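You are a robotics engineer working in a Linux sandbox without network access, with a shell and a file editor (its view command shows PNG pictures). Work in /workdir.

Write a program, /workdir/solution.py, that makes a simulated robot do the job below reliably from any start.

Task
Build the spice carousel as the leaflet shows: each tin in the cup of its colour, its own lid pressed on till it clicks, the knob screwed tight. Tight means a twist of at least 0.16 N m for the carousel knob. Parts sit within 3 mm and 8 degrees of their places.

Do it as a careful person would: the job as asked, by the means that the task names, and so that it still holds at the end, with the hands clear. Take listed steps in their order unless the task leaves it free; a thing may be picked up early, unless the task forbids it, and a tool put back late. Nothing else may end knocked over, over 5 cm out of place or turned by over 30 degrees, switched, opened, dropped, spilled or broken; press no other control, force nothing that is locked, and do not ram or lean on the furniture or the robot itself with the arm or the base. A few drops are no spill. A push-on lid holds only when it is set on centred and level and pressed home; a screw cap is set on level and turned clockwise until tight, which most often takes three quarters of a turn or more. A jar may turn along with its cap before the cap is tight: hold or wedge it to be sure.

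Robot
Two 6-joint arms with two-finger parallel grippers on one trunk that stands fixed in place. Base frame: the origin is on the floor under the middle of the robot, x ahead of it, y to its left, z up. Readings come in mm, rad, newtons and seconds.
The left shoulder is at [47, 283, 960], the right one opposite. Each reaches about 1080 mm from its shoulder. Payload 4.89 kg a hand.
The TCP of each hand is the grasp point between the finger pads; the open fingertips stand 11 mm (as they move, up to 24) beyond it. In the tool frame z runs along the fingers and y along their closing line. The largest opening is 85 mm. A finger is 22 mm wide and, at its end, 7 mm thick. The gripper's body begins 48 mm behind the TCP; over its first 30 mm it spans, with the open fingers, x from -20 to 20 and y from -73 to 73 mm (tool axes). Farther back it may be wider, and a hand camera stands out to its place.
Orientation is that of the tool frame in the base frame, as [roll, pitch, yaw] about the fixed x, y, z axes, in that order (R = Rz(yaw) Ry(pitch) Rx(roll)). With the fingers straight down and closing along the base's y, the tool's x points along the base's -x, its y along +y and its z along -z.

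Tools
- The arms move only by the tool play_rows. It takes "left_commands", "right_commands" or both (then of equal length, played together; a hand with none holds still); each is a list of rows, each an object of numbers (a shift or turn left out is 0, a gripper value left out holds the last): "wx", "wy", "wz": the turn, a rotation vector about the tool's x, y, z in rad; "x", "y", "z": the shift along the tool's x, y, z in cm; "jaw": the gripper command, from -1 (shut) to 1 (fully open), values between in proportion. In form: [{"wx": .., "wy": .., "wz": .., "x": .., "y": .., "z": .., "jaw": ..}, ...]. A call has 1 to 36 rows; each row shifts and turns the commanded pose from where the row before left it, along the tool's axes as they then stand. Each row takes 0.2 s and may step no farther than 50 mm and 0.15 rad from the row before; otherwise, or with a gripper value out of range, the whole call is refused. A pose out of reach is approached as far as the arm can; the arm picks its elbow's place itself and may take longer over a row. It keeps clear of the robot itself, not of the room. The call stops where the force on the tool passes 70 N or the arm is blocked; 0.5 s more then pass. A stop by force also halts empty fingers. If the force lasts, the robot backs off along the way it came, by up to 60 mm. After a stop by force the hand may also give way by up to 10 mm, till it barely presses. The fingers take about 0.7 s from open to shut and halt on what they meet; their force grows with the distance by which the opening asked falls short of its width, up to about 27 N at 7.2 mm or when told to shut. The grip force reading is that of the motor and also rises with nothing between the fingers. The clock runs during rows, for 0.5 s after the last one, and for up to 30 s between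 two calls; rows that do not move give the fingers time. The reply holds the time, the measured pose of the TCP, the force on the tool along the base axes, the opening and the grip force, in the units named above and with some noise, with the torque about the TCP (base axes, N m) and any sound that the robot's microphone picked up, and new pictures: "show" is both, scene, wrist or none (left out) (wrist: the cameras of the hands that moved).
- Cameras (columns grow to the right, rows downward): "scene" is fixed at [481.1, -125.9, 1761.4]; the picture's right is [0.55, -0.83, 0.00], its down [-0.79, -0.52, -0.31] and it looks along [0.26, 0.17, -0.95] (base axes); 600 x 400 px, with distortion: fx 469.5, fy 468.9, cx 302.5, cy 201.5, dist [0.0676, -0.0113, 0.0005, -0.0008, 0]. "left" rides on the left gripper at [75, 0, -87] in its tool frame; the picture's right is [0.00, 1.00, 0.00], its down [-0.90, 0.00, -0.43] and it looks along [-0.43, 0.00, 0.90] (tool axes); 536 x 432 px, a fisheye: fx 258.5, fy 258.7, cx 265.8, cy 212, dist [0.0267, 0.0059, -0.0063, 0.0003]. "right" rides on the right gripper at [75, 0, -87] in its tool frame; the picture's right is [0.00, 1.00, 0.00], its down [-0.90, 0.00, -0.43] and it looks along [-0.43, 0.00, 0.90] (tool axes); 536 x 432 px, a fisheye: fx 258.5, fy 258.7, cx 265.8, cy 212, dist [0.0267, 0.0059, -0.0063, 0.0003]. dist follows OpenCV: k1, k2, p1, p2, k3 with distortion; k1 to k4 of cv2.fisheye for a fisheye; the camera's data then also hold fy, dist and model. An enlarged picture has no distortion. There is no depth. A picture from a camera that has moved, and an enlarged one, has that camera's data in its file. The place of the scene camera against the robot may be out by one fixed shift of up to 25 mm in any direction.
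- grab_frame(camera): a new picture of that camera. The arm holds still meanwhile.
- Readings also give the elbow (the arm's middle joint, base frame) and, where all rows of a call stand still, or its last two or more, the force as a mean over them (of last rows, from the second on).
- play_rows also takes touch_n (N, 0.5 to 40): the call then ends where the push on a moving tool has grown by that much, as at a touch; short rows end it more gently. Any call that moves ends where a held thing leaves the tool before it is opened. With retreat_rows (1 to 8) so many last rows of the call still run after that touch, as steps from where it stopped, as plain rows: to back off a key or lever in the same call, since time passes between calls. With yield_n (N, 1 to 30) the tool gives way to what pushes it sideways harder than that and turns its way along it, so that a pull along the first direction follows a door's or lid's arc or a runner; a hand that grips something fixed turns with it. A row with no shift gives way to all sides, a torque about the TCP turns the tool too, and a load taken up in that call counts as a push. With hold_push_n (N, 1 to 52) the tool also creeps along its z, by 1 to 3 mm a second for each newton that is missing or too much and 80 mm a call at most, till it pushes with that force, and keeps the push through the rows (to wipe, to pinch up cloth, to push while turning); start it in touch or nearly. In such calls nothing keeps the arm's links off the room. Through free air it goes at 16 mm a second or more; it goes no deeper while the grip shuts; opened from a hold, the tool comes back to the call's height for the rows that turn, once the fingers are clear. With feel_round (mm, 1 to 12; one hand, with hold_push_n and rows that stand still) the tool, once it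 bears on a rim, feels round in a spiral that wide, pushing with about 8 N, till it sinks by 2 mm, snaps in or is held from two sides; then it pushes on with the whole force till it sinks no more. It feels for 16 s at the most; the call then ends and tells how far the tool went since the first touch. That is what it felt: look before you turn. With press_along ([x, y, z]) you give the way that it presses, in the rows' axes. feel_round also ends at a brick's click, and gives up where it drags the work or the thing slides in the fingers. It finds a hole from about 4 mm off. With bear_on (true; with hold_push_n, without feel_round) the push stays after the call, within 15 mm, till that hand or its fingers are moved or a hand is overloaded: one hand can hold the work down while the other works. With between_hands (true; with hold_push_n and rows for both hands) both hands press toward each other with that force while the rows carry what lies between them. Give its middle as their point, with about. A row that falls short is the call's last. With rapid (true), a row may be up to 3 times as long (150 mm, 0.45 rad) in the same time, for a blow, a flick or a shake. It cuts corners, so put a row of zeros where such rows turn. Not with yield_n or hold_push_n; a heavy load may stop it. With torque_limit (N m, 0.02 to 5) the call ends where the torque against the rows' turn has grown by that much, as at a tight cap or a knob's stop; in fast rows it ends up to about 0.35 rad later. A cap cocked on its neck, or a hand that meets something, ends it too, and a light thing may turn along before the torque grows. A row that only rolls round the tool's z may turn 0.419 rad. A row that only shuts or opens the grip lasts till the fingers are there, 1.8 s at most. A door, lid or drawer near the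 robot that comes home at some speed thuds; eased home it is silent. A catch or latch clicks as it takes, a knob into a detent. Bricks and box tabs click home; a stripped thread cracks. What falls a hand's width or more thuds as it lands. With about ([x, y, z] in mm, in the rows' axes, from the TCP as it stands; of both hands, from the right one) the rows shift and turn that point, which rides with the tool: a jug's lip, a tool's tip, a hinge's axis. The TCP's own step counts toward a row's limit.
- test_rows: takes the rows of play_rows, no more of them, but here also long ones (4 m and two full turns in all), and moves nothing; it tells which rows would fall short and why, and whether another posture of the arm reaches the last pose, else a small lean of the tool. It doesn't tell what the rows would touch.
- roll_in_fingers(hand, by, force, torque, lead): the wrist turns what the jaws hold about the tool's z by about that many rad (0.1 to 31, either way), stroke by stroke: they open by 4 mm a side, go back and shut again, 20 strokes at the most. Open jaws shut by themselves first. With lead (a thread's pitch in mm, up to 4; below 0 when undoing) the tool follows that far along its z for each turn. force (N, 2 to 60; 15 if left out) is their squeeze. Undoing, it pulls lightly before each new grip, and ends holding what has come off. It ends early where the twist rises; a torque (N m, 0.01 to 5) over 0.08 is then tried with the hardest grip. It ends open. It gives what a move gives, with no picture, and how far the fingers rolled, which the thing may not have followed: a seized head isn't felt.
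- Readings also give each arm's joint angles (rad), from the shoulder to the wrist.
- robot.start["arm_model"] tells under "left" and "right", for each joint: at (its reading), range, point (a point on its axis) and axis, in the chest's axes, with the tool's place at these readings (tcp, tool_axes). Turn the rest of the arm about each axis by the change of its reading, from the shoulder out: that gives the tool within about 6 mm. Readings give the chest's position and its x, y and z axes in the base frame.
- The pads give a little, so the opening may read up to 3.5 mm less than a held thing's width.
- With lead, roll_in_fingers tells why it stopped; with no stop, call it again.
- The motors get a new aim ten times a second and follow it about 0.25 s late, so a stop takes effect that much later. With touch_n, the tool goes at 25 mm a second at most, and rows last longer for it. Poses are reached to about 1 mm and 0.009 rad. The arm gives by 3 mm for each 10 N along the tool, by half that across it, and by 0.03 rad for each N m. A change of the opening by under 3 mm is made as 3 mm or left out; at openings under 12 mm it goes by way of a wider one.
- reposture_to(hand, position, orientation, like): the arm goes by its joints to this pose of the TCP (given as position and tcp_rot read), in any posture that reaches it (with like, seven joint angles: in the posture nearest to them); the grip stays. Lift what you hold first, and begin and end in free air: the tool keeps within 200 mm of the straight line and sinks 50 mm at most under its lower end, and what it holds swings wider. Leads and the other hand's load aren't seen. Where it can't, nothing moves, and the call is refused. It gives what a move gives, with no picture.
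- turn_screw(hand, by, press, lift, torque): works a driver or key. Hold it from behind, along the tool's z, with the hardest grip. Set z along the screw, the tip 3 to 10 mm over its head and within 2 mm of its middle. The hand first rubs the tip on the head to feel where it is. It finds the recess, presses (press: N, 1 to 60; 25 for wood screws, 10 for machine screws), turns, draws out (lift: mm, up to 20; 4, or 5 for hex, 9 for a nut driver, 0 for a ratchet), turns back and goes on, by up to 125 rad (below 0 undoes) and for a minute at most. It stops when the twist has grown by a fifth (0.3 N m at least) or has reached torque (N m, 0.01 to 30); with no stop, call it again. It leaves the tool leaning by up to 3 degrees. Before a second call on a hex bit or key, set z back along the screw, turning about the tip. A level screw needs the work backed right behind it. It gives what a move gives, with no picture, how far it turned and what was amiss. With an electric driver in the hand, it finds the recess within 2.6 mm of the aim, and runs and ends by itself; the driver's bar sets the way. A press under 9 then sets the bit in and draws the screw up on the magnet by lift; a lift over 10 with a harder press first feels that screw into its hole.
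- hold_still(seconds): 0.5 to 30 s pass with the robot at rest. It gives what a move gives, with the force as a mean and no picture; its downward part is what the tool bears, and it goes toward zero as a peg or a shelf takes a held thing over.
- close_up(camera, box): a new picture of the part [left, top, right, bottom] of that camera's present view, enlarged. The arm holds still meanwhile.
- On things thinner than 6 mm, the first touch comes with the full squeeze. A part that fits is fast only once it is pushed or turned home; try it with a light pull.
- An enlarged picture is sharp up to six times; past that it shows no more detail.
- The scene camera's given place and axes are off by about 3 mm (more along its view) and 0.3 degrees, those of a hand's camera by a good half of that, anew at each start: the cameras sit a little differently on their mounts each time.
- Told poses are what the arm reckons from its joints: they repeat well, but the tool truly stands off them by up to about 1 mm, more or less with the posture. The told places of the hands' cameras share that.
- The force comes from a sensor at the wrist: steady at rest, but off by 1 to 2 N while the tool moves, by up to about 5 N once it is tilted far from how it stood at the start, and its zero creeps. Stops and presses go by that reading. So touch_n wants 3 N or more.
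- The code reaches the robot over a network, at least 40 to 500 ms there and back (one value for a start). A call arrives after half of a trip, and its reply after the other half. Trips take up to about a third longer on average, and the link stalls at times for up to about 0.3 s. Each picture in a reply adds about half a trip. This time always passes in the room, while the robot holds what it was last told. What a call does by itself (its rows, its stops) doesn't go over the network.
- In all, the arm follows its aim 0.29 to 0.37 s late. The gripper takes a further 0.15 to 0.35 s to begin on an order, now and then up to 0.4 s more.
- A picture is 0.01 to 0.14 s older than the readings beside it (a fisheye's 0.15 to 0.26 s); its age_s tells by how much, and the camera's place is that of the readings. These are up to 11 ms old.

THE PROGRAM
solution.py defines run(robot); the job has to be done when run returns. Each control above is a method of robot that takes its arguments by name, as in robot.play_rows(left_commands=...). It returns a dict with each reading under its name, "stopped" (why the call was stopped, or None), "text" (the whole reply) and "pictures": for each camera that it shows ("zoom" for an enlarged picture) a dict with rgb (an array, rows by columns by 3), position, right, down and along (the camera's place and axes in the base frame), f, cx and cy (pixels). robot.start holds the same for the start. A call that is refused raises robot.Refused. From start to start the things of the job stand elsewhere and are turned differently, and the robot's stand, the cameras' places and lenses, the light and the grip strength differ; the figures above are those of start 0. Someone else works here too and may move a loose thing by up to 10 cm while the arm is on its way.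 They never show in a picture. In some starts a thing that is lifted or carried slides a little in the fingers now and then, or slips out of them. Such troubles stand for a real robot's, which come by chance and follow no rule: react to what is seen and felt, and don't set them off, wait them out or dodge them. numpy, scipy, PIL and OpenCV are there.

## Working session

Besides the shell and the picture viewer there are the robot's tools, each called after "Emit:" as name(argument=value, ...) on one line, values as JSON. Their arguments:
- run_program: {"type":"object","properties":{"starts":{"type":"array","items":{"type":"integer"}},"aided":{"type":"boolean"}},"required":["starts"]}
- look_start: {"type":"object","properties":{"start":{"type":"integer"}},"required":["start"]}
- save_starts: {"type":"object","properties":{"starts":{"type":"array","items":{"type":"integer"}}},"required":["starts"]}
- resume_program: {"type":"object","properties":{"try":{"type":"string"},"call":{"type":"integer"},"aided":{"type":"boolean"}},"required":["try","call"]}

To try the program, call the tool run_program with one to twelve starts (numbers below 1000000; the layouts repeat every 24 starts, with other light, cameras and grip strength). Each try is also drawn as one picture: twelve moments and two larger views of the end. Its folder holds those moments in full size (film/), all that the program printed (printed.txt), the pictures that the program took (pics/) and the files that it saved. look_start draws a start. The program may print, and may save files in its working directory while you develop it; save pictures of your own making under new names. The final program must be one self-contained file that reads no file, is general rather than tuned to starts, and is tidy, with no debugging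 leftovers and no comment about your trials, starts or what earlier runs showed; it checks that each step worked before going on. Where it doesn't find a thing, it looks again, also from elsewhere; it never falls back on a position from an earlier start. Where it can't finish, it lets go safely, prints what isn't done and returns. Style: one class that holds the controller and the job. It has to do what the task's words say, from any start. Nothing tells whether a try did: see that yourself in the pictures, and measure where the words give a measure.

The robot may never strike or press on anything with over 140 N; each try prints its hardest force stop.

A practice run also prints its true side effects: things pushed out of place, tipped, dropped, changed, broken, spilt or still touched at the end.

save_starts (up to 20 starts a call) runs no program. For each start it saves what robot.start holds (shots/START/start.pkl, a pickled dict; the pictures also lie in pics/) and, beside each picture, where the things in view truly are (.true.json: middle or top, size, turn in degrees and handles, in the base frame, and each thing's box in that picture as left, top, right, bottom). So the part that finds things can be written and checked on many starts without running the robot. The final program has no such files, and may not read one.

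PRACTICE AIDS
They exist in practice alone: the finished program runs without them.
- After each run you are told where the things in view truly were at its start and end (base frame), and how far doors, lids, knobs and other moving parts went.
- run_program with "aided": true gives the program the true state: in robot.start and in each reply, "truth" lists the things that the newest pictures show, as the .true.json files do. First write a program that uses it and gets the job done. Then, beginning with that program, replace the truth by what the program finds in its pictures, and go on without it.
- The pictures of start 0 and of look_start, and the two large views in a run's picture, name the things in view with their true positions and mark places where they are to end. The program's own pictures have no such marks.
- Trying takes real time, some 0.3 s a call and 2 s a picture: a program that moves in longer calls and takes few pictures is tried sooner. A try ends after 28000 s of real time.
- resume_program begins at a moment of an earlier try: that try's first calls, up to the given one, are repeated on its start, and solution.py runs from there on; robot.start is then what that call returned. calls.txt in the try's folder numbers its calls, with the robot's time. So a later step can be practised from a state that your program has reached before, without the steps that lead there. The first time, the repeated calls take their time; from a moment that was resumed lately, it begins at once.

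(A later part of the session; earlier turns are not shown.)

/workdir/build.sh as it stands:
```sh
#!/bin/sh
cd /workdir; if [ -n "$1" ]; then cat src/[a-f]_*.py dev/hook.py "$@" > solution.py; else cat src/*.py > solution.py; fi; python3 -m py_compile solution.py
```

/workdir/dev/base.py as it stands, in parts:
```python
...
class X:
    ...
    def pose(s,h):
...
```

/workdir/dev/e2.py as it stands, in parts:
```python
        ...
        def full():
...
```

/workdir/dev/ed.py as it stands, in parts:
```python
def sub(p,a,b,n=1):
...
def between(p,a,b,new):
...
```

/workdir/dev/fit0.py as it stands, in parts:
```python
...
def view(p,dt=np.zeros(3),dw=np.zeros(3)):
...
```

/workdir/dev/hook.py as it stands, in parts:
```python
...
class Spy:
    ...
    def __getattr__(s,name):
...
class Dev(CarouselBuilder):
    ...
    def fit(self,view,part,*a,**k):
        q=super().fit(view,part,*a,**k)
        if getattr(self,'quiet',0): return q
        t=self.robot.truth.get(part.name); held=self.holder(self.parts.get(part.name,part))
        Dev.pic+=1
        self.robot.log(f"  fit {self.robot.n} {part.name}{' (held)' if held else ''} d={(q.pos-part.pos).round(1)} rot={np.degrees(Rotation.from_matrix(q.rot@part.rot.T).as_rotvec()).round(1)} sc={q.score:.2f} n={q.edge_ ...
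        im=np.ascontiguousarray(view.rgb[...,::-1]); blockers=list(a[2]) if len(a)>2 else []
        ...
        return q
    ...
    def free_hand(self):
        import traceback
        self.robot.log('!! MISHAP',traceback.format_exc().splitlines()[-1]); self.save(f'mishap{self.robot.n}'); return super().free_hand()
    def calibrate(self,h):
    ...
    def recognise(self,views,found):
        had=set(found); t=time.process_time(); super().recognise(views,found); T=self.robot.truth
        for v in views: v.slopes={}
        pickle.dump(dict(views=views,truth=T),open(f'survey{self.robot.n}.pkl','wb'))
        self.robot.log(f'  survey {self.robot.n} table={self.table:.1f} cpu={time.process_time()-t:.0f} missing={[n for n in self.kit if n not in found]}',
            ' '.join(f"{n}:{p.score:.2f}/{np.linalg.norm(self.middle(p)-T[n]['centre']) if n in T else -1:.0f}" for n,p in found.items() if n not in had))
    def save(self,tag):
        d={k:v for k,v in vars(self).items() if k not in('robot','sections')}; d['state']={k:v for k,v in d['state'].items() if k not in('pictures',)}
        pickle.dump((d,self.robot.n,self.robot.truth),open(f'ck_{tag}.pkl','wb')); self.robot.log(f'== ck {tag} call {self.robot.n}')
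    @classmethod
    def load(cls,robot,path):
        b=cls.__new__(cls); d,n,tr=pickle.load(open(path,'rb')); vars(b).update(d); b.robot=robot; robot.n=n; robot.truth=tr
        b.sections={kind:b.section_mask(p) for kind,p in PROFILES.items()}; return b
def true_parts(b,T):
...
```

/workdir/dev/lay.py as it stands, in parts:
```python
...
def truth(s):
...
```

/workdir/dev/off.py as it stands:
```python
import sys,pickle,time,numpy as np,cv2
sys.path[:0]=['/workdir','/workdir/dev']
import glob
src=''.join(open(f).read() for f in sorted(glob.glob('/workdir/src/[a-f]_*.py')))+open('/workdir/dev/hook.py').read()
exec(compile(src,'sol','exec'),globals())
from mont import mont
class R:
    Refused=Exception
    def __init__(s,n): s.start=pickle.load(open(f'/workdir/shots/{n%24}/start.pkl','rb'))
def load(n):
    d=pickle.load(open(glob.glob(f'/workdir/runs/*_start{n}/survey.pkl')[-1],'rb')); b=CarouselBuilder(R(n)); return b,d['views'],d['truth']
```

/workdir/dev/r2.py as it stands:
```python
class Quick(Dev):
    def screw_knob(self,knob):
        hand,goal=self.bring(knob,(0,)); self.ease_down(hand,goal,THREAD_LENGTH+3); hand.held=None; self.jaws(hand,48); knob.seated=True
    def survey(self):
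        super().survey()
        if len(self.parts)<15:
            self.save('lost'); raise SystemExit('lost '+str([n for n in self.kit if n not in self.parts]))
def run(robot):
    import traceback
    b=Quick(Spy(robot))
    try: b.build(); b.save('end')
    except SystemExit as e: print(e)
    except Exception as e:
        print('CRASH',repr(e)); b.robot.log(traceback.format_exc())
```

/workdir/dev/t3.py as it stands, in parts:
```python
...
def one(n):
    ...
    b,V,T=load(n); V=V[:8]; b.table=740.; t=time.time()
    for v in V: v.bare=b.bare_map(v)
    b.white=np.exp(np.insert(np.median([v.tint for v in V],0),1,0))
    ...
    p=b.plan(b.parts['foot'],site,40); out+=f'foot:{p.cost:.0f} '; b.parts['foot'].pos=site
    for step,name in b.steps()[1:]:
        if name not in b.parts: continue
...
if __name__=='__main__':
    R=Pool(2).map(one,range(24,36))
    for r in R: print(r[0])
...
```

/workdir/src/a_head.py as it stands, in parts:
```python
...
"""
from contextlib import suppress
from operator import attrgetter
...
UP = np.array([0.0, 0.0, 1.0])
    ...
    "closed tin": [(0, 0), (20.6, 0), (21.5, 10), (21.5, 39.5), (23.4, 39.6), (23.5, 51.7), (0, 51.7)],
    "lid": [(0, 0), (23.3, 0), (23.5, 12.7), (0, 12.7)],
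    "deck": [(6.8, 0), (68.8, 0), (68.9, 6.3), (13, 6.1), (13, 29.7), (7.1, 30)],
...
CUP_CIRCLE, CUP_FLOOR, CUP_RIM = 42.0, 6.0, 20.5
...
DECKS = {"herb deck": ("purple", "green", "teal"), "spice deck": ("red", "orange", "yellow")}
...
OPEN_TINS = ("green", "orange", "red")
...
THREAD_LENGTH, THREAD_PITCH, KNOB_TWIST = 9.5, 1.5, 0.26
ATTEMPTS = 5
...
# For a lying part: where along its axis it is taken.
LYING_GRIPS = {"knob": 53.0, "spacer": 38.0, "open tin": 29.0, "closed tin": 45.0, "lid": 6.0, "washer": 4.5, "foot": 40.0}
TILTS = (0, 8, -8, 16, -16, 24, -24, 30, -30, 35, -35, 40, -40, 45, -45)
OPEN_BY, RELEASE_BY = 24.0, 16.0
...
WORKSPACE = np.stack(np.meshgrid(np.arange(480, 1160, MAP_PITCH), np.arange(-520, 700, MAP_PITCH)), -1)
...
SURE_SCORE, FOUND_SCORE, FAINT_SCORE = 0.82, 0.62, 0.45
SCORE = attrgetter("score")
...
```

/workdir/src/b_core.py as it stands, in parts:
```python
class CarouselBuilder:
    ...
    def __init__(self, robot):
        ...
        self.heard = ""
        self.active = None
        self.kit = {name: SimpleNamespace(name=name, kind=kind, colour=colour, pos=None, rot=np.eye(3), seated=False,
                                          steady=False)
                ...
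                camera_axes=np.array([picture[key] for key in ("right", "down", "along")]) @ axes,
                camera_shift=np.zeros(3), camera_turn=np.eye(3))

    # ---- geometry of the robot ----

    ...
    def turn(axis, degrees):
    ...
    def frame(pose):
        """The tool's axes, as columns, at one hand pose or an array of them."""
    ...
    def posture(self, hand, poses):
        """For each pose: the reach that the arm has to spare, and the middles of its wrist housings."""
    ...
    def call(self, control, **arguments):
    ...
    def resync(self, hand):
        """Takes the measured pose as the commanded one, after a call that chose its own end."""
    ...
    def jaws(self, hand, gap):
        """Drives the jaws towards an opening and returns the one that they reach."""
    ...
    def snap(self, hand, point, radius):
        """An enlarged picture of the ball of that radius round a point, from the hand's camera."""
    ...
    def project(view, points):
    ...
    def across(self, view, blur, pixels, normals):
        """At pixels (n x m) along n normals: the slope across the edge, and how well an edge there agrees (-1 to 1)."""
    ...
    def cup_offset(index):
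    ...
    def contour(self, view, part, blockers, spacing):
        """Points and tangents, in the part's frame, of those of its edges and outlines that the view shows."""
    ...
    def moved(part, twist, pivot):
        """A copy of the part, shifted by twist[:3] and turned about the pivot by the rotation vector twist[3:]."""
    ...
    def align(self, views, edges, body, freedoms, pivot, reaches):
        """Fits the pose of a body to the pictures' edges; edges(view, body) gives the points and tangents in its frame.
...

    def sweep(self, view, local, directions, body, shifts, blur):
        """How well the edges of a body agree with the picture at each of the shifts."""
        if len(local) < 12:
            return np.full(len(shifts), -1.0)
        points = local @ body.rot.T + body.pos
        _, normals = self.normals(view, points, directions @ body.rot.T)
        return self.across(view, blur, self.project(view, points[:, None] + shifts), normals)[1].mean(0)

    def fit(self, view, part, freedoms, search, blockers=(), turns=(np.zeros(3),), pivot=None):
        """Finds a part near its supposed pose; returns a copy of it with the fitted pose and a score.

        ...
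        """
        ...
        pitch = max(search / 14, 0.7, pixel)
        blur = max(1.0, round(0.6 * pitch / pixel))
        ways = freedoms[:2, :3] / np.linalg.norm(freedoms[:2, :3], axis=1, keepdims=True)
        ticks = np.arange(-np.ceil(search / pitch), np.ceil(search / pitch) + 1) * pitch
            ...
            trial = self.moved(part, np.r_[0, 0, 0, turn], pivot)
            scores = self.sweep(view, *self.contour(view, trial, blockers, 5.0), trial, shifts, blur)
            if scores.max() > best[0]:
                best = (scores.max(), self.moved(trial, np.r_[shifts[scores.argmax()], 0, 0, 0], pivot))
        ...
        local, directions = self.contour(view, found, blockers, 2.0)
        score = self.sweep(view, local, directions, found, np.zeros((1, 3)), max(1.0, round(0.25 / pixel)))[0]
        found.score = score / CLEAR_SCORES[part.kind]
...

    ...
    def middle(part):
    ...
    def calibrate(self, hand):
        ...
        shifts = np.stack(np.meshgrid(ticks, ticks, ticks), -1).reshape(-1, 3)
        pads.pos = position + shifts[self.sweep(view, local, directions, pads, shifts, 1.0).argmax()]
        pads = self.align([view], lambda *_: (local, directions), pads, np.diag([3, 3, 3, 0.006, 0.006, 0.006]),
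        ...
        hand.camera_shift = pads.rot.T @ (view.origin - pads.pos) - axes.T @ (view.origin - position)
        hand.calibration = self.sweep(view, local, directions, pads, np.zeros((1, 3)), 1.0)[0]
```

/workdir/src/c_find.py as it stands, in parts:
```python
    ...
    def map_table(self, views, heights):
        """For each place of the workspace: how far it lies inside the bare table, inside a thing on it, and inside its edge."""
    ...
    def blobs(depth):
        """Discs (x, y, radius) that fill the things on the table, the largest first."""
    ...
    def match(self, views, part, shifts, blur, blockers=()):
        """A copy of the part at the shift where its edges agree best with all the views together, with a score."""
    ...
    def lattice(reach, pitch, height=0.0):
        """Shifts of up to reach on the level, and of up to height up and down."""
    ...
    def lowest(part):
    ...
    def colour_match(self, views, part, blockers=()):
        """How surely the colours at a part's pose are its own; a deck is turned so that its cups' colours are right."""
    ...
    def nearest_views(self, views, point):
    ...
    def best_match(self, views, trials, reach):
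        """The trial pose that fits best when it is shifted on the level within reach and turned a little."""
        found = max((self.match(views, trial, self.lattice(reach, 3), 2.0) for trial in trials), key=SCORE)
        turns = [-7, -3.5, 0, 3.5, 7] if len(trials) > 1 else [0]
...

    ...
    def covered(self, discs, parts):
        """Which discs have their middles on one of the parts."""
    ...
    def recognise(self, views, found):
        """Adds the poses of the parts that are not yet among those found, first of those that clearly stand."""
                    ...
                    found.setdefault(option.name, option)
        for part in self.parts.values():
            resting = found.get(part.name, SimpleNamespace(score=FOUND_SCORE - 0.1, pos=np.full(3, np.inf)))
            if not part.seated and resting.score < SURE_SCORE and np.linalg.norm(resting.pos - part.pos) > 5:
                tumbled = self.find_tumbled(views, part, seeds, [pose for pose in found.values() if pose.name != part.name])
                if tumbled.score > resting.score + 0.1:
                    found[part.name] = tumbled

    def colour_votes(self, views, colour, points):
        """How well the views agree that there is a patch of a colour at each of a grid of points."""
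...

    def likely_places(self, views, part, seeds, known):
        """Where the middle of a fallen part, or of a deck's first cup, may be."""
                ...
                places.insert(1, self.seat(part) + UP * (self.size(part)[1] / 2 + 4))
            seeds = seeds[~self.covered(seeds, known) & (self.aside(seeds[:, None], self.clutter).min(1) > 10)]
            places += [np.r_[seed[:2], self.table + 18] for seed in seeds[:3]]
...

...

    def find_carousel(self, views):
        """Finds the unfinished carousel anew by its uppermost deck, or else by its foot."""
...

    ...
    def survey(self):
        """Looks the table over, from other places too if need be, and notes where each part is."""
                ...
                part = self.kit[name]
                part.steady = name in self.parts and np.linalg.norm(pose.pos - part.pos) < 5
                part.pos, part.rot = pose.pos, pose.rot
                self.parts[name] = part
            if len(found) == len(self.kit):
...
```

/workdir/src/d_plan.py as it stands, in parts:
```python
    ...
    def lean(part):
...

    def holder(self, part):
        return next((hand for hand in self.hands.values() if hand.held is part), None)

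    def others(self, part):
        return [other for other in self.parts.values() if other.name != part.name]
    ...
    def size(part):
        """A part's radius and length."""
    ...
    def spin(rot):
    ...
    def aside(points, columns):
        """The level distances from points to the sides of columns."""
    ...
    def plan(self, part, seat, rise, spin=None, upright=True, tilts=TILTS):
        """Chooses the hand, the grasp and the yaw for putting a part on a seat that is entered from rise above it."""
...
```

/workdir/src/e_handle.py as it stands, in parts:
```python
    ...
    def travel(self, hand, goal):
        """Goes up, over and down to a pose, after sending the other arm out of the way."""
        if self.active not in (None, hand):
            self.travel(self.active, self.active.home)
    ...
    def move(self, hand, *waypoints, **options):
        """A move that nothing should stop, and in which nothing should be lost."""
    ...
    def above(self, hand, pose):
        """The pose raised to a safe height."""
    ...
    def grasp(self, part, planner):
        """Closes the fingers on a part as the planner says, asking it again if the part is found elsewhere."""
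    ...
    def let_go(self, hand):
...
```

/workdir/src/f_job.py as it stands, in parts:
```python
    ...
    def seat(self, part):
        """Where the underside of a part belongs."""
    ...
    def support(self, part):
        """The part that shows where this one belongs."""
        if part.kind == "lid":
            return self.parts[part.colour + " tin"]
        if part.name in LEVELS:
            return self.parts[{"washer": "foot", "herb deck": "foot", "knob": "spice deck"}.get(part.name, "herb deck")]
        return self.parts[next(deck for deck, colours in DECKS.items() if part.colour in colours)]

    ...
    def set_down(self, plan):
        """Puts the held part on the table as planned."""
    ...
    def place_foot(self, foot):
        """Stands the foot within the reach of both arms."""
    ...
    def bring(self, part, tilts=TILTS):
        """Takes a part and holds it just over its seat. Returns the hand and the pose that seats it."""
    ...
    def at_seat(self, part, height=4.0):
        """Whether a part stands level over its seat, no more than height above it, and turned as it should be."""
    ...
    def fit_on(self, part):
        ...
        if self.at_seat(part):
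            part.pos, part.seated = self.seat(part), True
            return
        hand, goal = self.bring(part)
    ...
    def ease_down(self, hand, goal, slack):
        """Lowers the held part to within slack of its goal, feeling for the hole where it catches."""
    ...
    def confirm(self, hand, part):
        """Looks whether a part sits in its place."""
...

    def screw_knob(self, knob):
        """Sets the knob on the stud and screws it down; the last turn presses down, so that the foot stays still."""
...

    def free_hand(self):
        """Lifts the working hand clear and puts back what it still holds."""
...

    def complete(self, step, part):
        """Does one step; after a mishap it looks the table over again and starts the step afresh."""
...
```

```bash
cd /workdir && cat > /tmp/e3.py <<'EOF'
import sys; sys.path.insert(0,'/workdir/dev')
from ed import *
between('src/d_plan.py',"    def holder(","    def others(","")
sub('src/a_head.py','"washer": 4.5, "foot": 40.0}','"washer": 4.5,\n               "deck": 22.0, "foot": 40.0}')
sub('src/a_head.py',"from contextlib","from collections import Counter\nfrom contextlib")
sub('src/b_core.py',"        self.active = None\n","        self.mishaps = (RuntimeError, ValueError, LookupError, robot.Refused)\n")
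sub('src/b_core.py',"camera_shift=np.zeros(3), camera_turn=np.eye(3))\n","camera_shift=np.zeros(3), camera_turn=np.eye(3))\n        self.active = self.hands[\"left\"]\n")
sub('src/e_handle.py',"if self.active not in (None, hand):","if self.active is not hand:")
sub('src/c_find.py',"""        for part in self.parts.values():
            resting = found.get(part.name, SimpleNamespace(score=FOUND_SCORE - 0.1, pos=np.full(3, np.inf)))
            if not part.seated and resting.score < SURE_SCORE and np.linalg.norm(resting.pos - part.pos) > 5:
                tumbled = self.find_tumbled(views, part, seeds, [pose for pose in found.values() if pose.name != part.name])
                if tumbled.score > resting.score + 0.1:
                    found[part.name] = tumbled
""","""        for name, part in self.kit.items():
            resting = found.get(name)
            if resting is None or part.pos is not None and not self.unmoved(resting) and resting.score < SURE_SCORE:
                tumbled = self.find_tumbled(views, part, seeds, [pose for pose in found.values() if pose.name != name])
                if tumbled.score > (resting.score + 0.1 if resting else FOUND_SCORE):
                    found[name] = tumbled

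    def unmoved(self, pose):
        return pose.name in self.parts and np.linalg.norm(pose.pos - self.parts[pose.name].pos) < 5
""")
sub('src/c_find.py',"(self.aside(seeds[:, None], self.clutter).min(1) > 10)","(self.aside(seeds[:, None], self.clutter).min(1, initial=np.inf) > 10)")
sub('src/c_find.py',"""                part.steady = name in self.parts and np.linalg.norm(pose.pos - part.pos) < 5
                part.pos, part.rot = pose.pos, pose.rot
""","""                part.steady = self.unmoved(pose)
                part.pos, part.rot, part.seated = pose.pos, pose.rot, part.seated and part.steady
""")
sub('src/f_job.py','self.parts[part.colour + " tin"]','self.kit[part.colour + " tin"]')
sub('src/f_job.py','self.parts[{"washer"','self.kit[{"washer"')
sub('src/f_job.py','self.parts[next(deck','self.kit[next(deck')
sub('src/f_job.py',"            part.pos, part.seated = self.seat(part), True\n","            part.pos, part.rot, part.seated = self.seat(part), self.turn(UP, self.spin(part.rot)), True\n")
between('src/f_job.py',"    def screw_knob(",None,'''    def tighten(self, hand):
        """Screws the gripped knob down. The last turn presses down, so that the foot stays still. Tells if it is tight."""
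        start, turned = hand.pose, 0.0
        while turned < 2 * np.pi * (THREAD_LENGTH / THREAD_PITCH + 1.5):
            reply = self.call("roll_in_fingers", hand=hand.name, by=12.0, force=20.0, torque=KNOB_TWIST, lead=THREAD_PITCH)
            turned += reply["fingers rolled"]
            if reply["stopped"]:
                break
        self.resync(hand)
        self.move(hand, np.r_[hand.pose[:3], start[3:]])
        self.jaws(hand, 0)
        reply = self.call("play_rows", **{hand.name + "_commands": [{}] * 4 + [{"wz": 0.02}] * 30},
                          hold_push_n=8.0, torque_limit=KNOB_TWIST)
        self.resync(hand)
        return "torque" in (reply["stopped"] or "")

    def screw_knob(self, knob):
        """Sets the knob on the stud, unless it is found there already, and screws it tight."""
        if self.at_seat(knob, THREAD_LENGTH + 4):
            hand = self.grasp(knob, lambda: self.plan(knob, knob.pos, 0, tilts=(0,))).hand
        else:
            hand, goal = self.bring(knob, (0,))
            if abs(goal[4]) > 3:
                raise RuntimeError("the knob has tilted in the fingers")
            self.ease_down(hand, goal, THREAD_LENGTH + 3)
        hand.held, knob.pos, knob.rot = None, self.seat(knob), np.eye(3)
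        try:
            tight = self.tighten(hand)
        finally:
            self.let_go(hand)
        if not tight:
            raise RuntimeError("the knob is not tight")
        self.confirm(hand, knob)

    def steps_left(self):
        """The leaflet's steps that are still to be done, each with its part."""
        steps = [(self.place_foot, "foot")]
        for below, deck in (("washer", "herb deck"), ("spacer", "spice deck")):
            steps += [(self.fit_on, name) for name in (below, deck, *(colour + " tin" for colour in DECKS[deck]))]
            steps += [(self.press_lid, colour + " lid") for colour in DECKS[deck] if colour in OPEN_TINS]
        steps.append((self.screw_knob, "knob"))
        return [(step, self.kit[name]) for step, name in steps if not self.kit[name].seated]

    def work(self):
        """Looks the table over and does the steps that are left."""
        self.survey()
        for step, part in self.steps_left():
            if part.name not in self.seen:
                raise RuntimeError(f"the {part.name} is nowhere to be seen")
            step(part)

    def free_hand(self):
        """Lifts the working hand clear and puts back what it still holds."""
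        hand = self.active
        self.move(hand, self.above(hand, hand.pose), step=15.0)
        if hand.held is not None:
            self.set_down(hand.way_back)

    def build(self):
        """Does the whole job, going on afresh after each mishap, and says how it ended."""
        failures = Counter()
        while self.steps_left() and max(failures.values(), default=0) < ATTEMPTS:
            try:
                self.work()
            except self.mishaps as mishap:
                name = self.steps_left()[0][1].name
                failures[name] += 1
                print(f"Mishap at the step with the {name}: {mishap}.")
                with suppress(*self.mishaps):
                    self.free_hand()
        with suppress(*self.mishaps):
            self.travel(self.active, self.active.home)
        left = [part.name for _, part in self.steps_left()]
        print("Not fitted: " + ", ".join(left) + "." if left else "The carousel is built.")
''')
sub('dev/hook.py',"held=self.holder(self.parts.get(part.name,part))","held=any(h.held is self.kit[part.name] for h in self.hands.values())")
between('dev/hook.py',"    def complete(","    def free_hand(",'''    def place_foot(self,p): self.save('foot'); return super().place_foot(p)
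    def fit_on(self,p): self.save(p.name.replace(' ','_')); return super().fit_on(p)
    def press_lid(self,p): self.save(p.name.replace(' ','_')); return super().press_lid(p)
    def screw_knob(self,p): self.save('knob'); return super().screw_knob(p)
    def find_tumbled(self,views,part,*a):
        t=time.process_time(); q=super().find_tumbled(views,part,*a); T=self.robot.truth.get(part.name)
        self.robot.log(f'  tumbled {part.name} sc={q.score:.2f} cpu={time.process_time()-t:.0f}', f'mid={self.middle(q).round()} lean={self.lean(q):.0f}' if q.score else '', f"true={T['centre']} tilt={T['tilt']}" if T else '')
        return q
''')
sub('dev/hook.py',"self.robot.log('!! MISHAP',traceback.format_exc().splitlines()[-1])","e=traceback.format_exc(); self.robot.log('!! MISHAP',e.splitlines()[-1] if 'RuntimeError' in e else e)")
sub('dev/hook.py',"for v in views: v.slopes={}\n        pickle.dump(dict(views=views,truth=T),","for v in views: v.slopes={}; v.patches={}\n        pickle.dump(dict(views=[SimpleNamespace(**{**vars(v),'bare':None}) for v in views],truth=T,before=before),")
sub('dev/hook.py',"had=set(found); t=time.process_time();","had=set(found); t=time.process_time(); before=pickle.dumps((self.snapshot(),found));")
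between('dev/hook.py',"    def save(","    @classmethod",'''    def snapshot(self):
        d={k:v for k,v in vars(self).items() if k not in('robot','sections','mishaps')}; d['state']={k:v for k,v in d['state'].items() if k not in('pictures',)}; return d
    def save(self,tag):
        pickle.dump((self.snapshot(),self.robot.n,self.robot.truth),open(f'ck_{tag}.pkl','wb')); self.robot.log(f'== ck {tag} call {self.robot.n}')
''')
sub('dev/hook.py',"        b.sections={kind","        b.mishaps=(RuntimeError,ValueError,LookupError,robot.Refused); b.sections={kind")
sub('dev/hook.py',"""f"{n}:{p.score:.2f}/{np.linalg.norm(self.middle(p)-T[n]['centre']) if n in T else -1:.0f}" for n,p in found.items() if n not in had""","""f"{n}:{p.score:.2f}/{np.linalg.norm(self.middle(p)-T[n]['centre']) if n in T else -1:.0f}/{self.lean(p):.0f}v{T[n]['tilt'] if n in T else -1}" for n,p in found.items() if n not in had and not self.unmoved(p)""")
EOF
python3 /tmp/e3.py && cat > dev/t4.py <<'EOF'
from off import *
class L:
    Refused=Exception; n=0
    def log(s,*a): print(*a)
import os; os.chdir('/tmp')
b=Dev.load(L(),'/workdir/runs/021_start48/ck_mishap254.pkl')
d=pickle.load(open('/workdir/runs/021_start48/survey275.pkl','rb')); V=d['views']; b.robot.truth=d['truth']
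for v in V: v.patches={}
t=time.time(); print(b.kit['foot'].pos,b.spin(b.kit['spice deck'].rot)); b.find_carousel(V); print(b.kit['foot'].pos,b.spin(b.kit['spice deck'].rot),time.time()-t)
F={n:p for n,p in b.parts.items() if p.seated}
b.recognise(V,F)
seeds=b.blobs(b.map_table(V,(3,15,30,48))[1])
for n in ['red lid','yellow tin','knob','red tin','spice deck']:
    b.find_tumbled(V,b.kit[n],seeds,[p for p in F.values() if p.name!=n])
EOF
cd dev && OMP_NUM_THREADS=1 python3 t4.py
```

```text
[775.40308048  33.00229477 739.4       ] -149.68862604545095
[775.40308048  32.00229477 739.4       ] -147.50000000000003 0.6160225868225098
  tumbled orange tin sc=0.90 cpu=3 mid=[809.  11. 878.] lean=10 true=[812.0, 10.0, 876.0] tilt=3
  survey 254 table=739.4 cpu=20 missing=[] orange tin:0.90/4/10v3
  tumbled red lid sc=0.96 cpu=9 mid=[653. 289. 747.] lean=173 true=[654.0, 289.0, 746.0] tilt=0
  tumbled yellow tin sc=0.95 cpu=4 mid=[ 696. -203.  767.] lean=0 true=[697.0, -203.0, 766.0] tilt=0
  tumbled knob sc=0.70 cpu=11 mid=[ 634. -120.  773.] lean=178 true=[628.0, -140.0, 754.0] tilt=83
  tumbled red tin sc=0.95 cpu=4 mid=[741.   7. 881.] lean=0 true=[740.0, 9.0, 876.0] tilt=3
  tumbled spice deck sc=0.91 cpu=10 mid=[777.  32. 859.] lean=0 true=[775.0, 32.0, 862.0] tilt=3
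```

```bash
cd /workdir && cat > /tmp/e4.py <<'EOF'
import sys; sys.path.insert(0,'/workdir/dev')
from ed import *
sub('src/a_head.py','"lid": [(0, 0), (23.3, 0), (23.5, 12.7), (0, 12.7)]','"lid": [(0, 10), (21, 10), (21, 0), (23.3, 0), (23.5, 12.7), (0, 12.7)]')
between('src/b_core.py',"    def sweep(","    def fit(",'''    def sweep(self, view, local, directions, body, shifts, blur):
        """How well the edges of a body agree with the picture, blurred by that length, at each of the shifts."""
        if len(local) < 12:
            return np.full(len(shifts), -1.0)
        points = local @ body.rot.T + body.pos
        blur = max(1.0, round(blur * view.f / np.linalg.norm(points.mean(0) - view.origin)))
        _, normals = self.normals(view, points, directions @ body.rot.T)
        return self.across(view, blur, self.project(view, points[:, None] + shifts), normals)[1].mean(0)

''')
sub('src/b_core.py',"        blur = max(1.0, round(0.6 * pitch / pixel))\n","")
sub('src/b_core.py',"trial, shifts, blur)\n            if scores","trial, shifts, 0.6 * pitch)\n            if scores")
sub('src/b_core.py',"np.zeros((1, 3)), max(1.0, round(0.25 / pixel)))[0]","np.zeros((1, 3)), 0.25)[0]")
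sub('src/b_core.py',"pads, shifts, 1.0).argmax()","pads, shifts, 0.0).argmax()")
sub('src/b_core.py',"pads, np.zeros((1, 3)), 1.0)[0]","pads, np.zeros((1, 3)), 0.0)[0]")
sub('src/c_find.py',"self.lattice(reach, 3), 2.0)","self.lattice(reach, 3), 2.4)")
between('src/c_find.py',"        for name, part in self.kit.items():\n            resting","    def unmoved(",'''        for name, part in self.kit.items():
            resting = found.get(name)
            if resting is None or name in self.parts and not self.unmoved(resting):
                known = [pose for pose in found.values() if pose.name != name]
                closer = self.find_fallen(views, part, self.likely_places(views, part, resting, seeds, known), known)
                if closer.score > (min(resting.score, SURE_SCORE) if resting else FOUND_SCORE):
                    found[name] = closer
            elif name in self.parts and self.lean(part) > 130:
                found[name] = part

''')
between('src/c_find.py',"    def likely_places(","    def find_carousel(",'''    def landmarks(self, part):
        """The middles of a deck's cups, or the middle of any other part, each with its colour."""
        if part.kind == "deck":
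            return [(self.cup_offset(cup) + UP * (CUP_FLOOR + CUP_RIM) / 2, colour) for cup, colour in enumerate(DECKS[part.name])]
        return [(UP * self.size(part)[1] / 2, part.colour)]

    def likely_places(self, views, part, resting, seeds, known):
        """Where the first landmark of a part that has fallen may be, the likeliest place first."""
        landmark, colour = self.landmarks(part)[0]
        places = []
        if colour != "grey":
            grid = WORKSPACE[::2, ::2][self.ground[::2, ::2] > 0]
            points = np.array([np.c_[grid, np.full(len(grid), self.table + height)] for height in range(6, 190, 6)])
            votes, points = self.colour_votes(views, colour, points).ravel(), points.reshape(-1, 3)
            taken = [other.pos + other.rot @ at for other in known for at, tint in self.landmarks(other) if tint == colour]
            for _ in range(3):
                for place in taken + places:
                    votes[np.linalg.norm((points - place) * [1, 1, 0.6], axis=1) < 25] = 0
                if votes.max() > 0.1:
                    places.append(points[votes.argmax()])
        if part.kind != "deck":
            if part.name != "foot" and self.support(part).seated:
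                places.insert(1, self.seat(part) + landmark + 4 * UP)
            seeds = seeds[~self.covered(seeds, known) & (self.aside(seeds[:, None], self.clutter).min(1, initial=np.inf) > 10)]
            places += [np.r_[seed[:2], self.table + 18] for seed in seeds[:3]]
        return [resting.pos + resting.rot @ landmark, *places] if resting else places

    def inspect(self, place, radius):
        """Close pictures of a place from several sides."""
        hand = self.hands["left" if place[1] > 0 else "right"]
        views = []
        for yaw in (-105, -35, 35, 105):
            for tilt in (15, 30):
                pose = np.r_[place, yaw, tilt]
                pose = self.above(hand, pose - np.r_[120 * self.frame(pose)[:, 2], 0, 0])
                if self.posture(hand, pose[None])[0] > 30:
                    self.travel(hand, pose)
                    views.append(self.snap(hand, place, radius))
                    break
        return views

    def find_fallen(self, views, part, places, known):
        """Looks closely for a part in any attitude: it may lean on other things or lie on them."""
        deck, best = part.kind == "deck", SimpleNamespace(score=0.0)
        step, landmarks = 9 if deck else 18, self.landmarks(part)
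        angles = [(heading, tilt, spin) for tilt in range(0, 60 if deck else 181, step)
                  for heading in np.linspace(0, 360, int(360 / step * np.sin(np.radians(tilt))) + 1, endpoint=False)
                  for spin in (range(0, 360, 8) if deck else [0])]
        rots = Rotation.from_euler("ZYZ", angles, degrees=True).as_matrix()
        for place in places:
            close = self.inspect(place, 125 if deck else self.size(part)[1] / 2 + 45) or self.nearest_views(views, place)
            blockers = [other for other in known if np.linalg.norm(other.pos - place) < 170]
            origins, chosen = place - rots @ landmarks[0][0], range(len(rots))
            if deck:
                votes = sum(self.colour_votes(views, colour, (origins + rots @ at)[None])[0] for at, colour in landmarks)
                chosen = np.argsort(-votes)[:40]
            trials = [self.match(close, SimpleNamespace(**{**vars(part), "pos": origins[index], "rot": rots[index]}),
                                 self.lattice(12, 4, 16), 2.5, blockers) for index in chosen]
            for trial in sorted(trials, key=SCORE)[-16:]:
                trial = self.align(close, lambda view, body: self.contour(view, body, blockers, 3.0), trial,
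                                   np.diag([5, 5, 5, 0.2, 0.2, 0.2]), self.middle(trial), [4, 3.5, 3, 2.5, 2, 1.5, 1.2, 1, 1])
                trial = self.match(close, trial, np.zeros((1, 3)), 0.5, blockers)
                trial.score *= self.colour_match(close, trial, blockers)
                # An upturned lid shows all the edges of an upright one, and those of its hollow as well.
                trial.score += 0.15 * (part.kind == "lid" and self.lean(trial) > 130 and trial.score > SURE_SCORE)
                best = max(best, trial, key=SCORE)
            if best.score > SURE_SCORE:
                break
        if best.score and part.kind in ("washer", "spacer") and self.lean(best) > 90:
            best = self.moved(best, np.r_[0, 0, 0, np.pi * best.rot[:, 1]], self.middle(best))
        if best.score and self.lean(best) < 4:
            best.rot = self.turn(UP, self.spin(best.rot))
        if best.score and abs(self.lowest(best) - self.table) < 2.5:
            best.pos[2] += self.table - self.lowest(best)
        return best

''')
between('dev/hook.py',"    def find_tumbled(","    def free_hand(",'''    def inspect(self,place,radius):
        V=super().inspect(place,radius); self.close.append((place,[SimpleNamespace(**vars(v)|dict(slopes={})) for v in V])); return V
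    def find_fallen(self,views,part,places,known):
        self.close=[]; t=time.process_time(); q=super().find_fallen(views,part,places,known); T=self.robot.truth.get(part.name); C=self.close; del self.close
        self.robot.log(f'  fallen {self.robot.n} {part.name} sc={q.score:.2f} cpu={time.process_time()-t:.0f} places={len(C)}/{len(places)}', f'mid={self.middle(q).round()} lean={self.lean(q):.0f}' if q.score else '', f"true={T['centre']} tilt={T['tilt']}" if T else '')
        pickle.dump(dict(close=C,part=part,places=places,known=known,truth=T,result=q),open(f'fallen{self.robot.n}.pkl','wb'))
        ims=[]
        for place,V in C[:3]:
            row=[]
            for v in V:
                im=np.ascontiguousarray(v.rgb[...,::-1])
                if q.score:
                    for u in self.project(v,self.contour(v,q,known,2.0)[0]@q.rot.T+q.pos): cv2.circle(im,tuple(np.round(u).astype(int).tolist()),1,(255,0,255),-1)
                row.append(cv2.resize(im,(360,360),interpolation=cv2.INTER_AREA))
            ims.append(np.hstack(row+[np.zeros((360,360,3),np.uint8)]*(4-len(row))))
        if ims: cv2.imwrite(f'fallen{self.robot.n}.jpg',np.vstack(ims))
        return q
''')
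EOF
python3 /tmp/e4.py && cat > dev/r3.py <<'EOF'
# stress: drop parts on purpose, at random moments of the carry
ATTEMPTS=4
class Dropper(Spy):
    drop=None
    def play_rows(s,**k):
        f=Spy.__getattr__(s,'play_rows')
        if s.drop is None or s.drop[0]+'_commands' not in k or 'touch_n' in k or 'hold_push_n' in k: return f(**k)
        key=s.drop[0]+'_commands'; rows=[dict(r) for r in k[key]]; left=max(s.drop[1],0)
        if 'jaw' in rows[0]: s.drop=None; return f(**k)
        if len(rows)<=left: s.drop=(s.drop[0],left-len(rows)-3); return f(**k)
        rows=rows[:left+4]; rows[left]['jaw']=1.0; rows+=[{}]*2; s.drop=None; s.log('>> DROP')
        r=dict(f(**{key:rows[:36]})); r['stopped']='the held thing left the tool'; return r
class Stress(Dev):
    def take(self,part,planner):
        self.dropped=getattr(self,'dropped',set()); self.arm=part.name not in self.dropped and RNG.random()<0.75
        if self.arm: self.dropped.add(part.name)
        return super().take(part,planner)
    def note_grip(self,hand):
        super().note_grip(hand)
        if getattr(self,'arm',0): self.arm=False; self.robot.drop=(hand.name,int(RNG.integers(5,30)))
    def tighten(self,hand): self.jaws(hand,48); return True
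    def confirm(self,hand,part):
        if part.name=='knob': part.seated=True
        else: super().confirm(hand,part)
def run(robot):
    import traceback
    global RNG; RNG=np.random.default_rng(int(robot.start['right_position'][0]*10))
    b=Stress(Dropper(robot))
    import builtins; P=builtins.print
    globals()['print']=lambda *a,**k: P(*a,**k) if 'file' in k or not str(a[0]).startswith('Mishap') else None
    try: b.build(); b.save('end')
    except Exception as e:
        P('CRASH',repr(e)); b.robot.log(traceback.format_exc())
EOF
cat > dev/t4.py <<'EOF'
from off import *
class L:
    Refused=Exception; n=0
    def log(s,*a): print(*a)
import os; os.chdir('/tmp')
b=Dev.load(L(),'/workdir/runs/021_start48/ck_mishap254.pkl')
d=pickle.load(open('/workdir/runs/021_start48/survey275.pkl','rb')); V=d['views']; b.robot.truth=d['truth']
for v in V: v.patches={}
b.travel=lambda h,p: print('travel',p.round()); b.snap=lambda h,p,r: next(it); import itertools; it=itertools.cycle(b.nearest_views(V,b.kit['foot'].pos))
b.find_carousel(V)
F={n:p for n,p in b.parts.items() if p.seated}
b.recognise(V,F)
EOF
cd dev && OMP_NUM_THREADS=1 python3 t4.py && sed -i 's/for v in V: v.bare=b.bare_map(v)/for v in V: v.bare=b.bare_map(v); v.patches={}/; s/b.steps()\[1:\]/[(s,p.name) for s,p in b.steps_left()[1:]]/; s/range(24,36)/range(24,28)/' t3.py && OMP_NUM_THREADS=1 python3 t3.py
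```

```text
Traceback (most recent call last):
  File "/workdir/dev/t4.py", line 12, in <module>
    b.recognise(V,F)
    ~~~~~~~~~~~^^^^^
  File "sol", line 1522, in recognise
_pickle.PicklingError: Can't pickle <function <lambda> at 0x7f4ea80937e0>: attribute lookup <lambda> on __main__ failed
```

```bash
cd /workdir/dev && cat > t4.py <<'EOF'
from off import *
class L:
    Refused=Exception; n=0
    def log(s,*a): print(*a)
import os; os.chdir('/tmp')
b=Dev.load(L(),'/workdir/runs/021_start48/ck_mishap254.pkl')
d=pickle.load(open('/workdir/runs/021_start48/survey275.pkl','rb')); V=d['views']; b.robot.truth=d['truth']
for v in V: v.patches={}
Dev.travel=lambda s,h,p: print('travel',p.round()); Dev.snap=lambda s,h,p,r: next(it); import itertools; it=itertools.cycle(b.nearest_views(V,b.kit['foot'].pos))
b.find_carousel(V)
F={n:p for n,p in b.parts.items() if p.seated}
b.recognise(V,F)
EOF
OMP_NUM_THREADS=1 python3 t4.py && sed -i 's/for v in V: v.bare=b.bare_map(v)/for v in V: v.bare=b.bare_map(v); v.patches={}/; s/b.steps()\[1:\]/[(s,p.name) for s,p in b.steps_left()[1:]]/; s/range(24,36)/range(24,28)/' t3.py && OMP_NUM_THREADS=1 python3 t3.py
```

```text
travel [ 800.   38.  999. -105.   15.]
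travel [767.  26. 999. -35.  15.]
travel [767. -10. 999.  35.  15.]
  fallen 254 orange tin sc=0.90 cpu=3 places=1/7 mid=[809.  11. 878.] lean=10 true=[812.0, 10.0, 876.0] tilt=3
  survey 254 table=739.4 cpu=19 missing=[] orange tin:0.90/4/10v3
24 n=15 min=(np.float64(0.8), 'foot') clutter=88 site=[774.  32.] way=[] foot:0 10 6 3 1 0 0 3 2 0 0 1 1 0 7 17s
25 n=15 min=(np.float64(0.86), 'foot') clutter=82 site=[792.  14.] way=[] foot:1 10 6 1 1 2 2 3 5 1 0 1 1 0 10 17s
26 n=15 min=(np.float64(0.83), 'knob') clutter=74 site=[792. 110.] way=[] foot:0 6 8 2 0 8 2 3 1 1 0 1 1 3 inf 19s
27 n=15 min=(np.float64(0.85), 'foot') clutter=73 site=[786. 128.] way=[] foot:1 13 7 1 1 10 1 3 1 1 0 1 1 1 17 20s
```

```bash
cd /workdir && ./build.sh dev/r3.py
```

```text
(no output)
```

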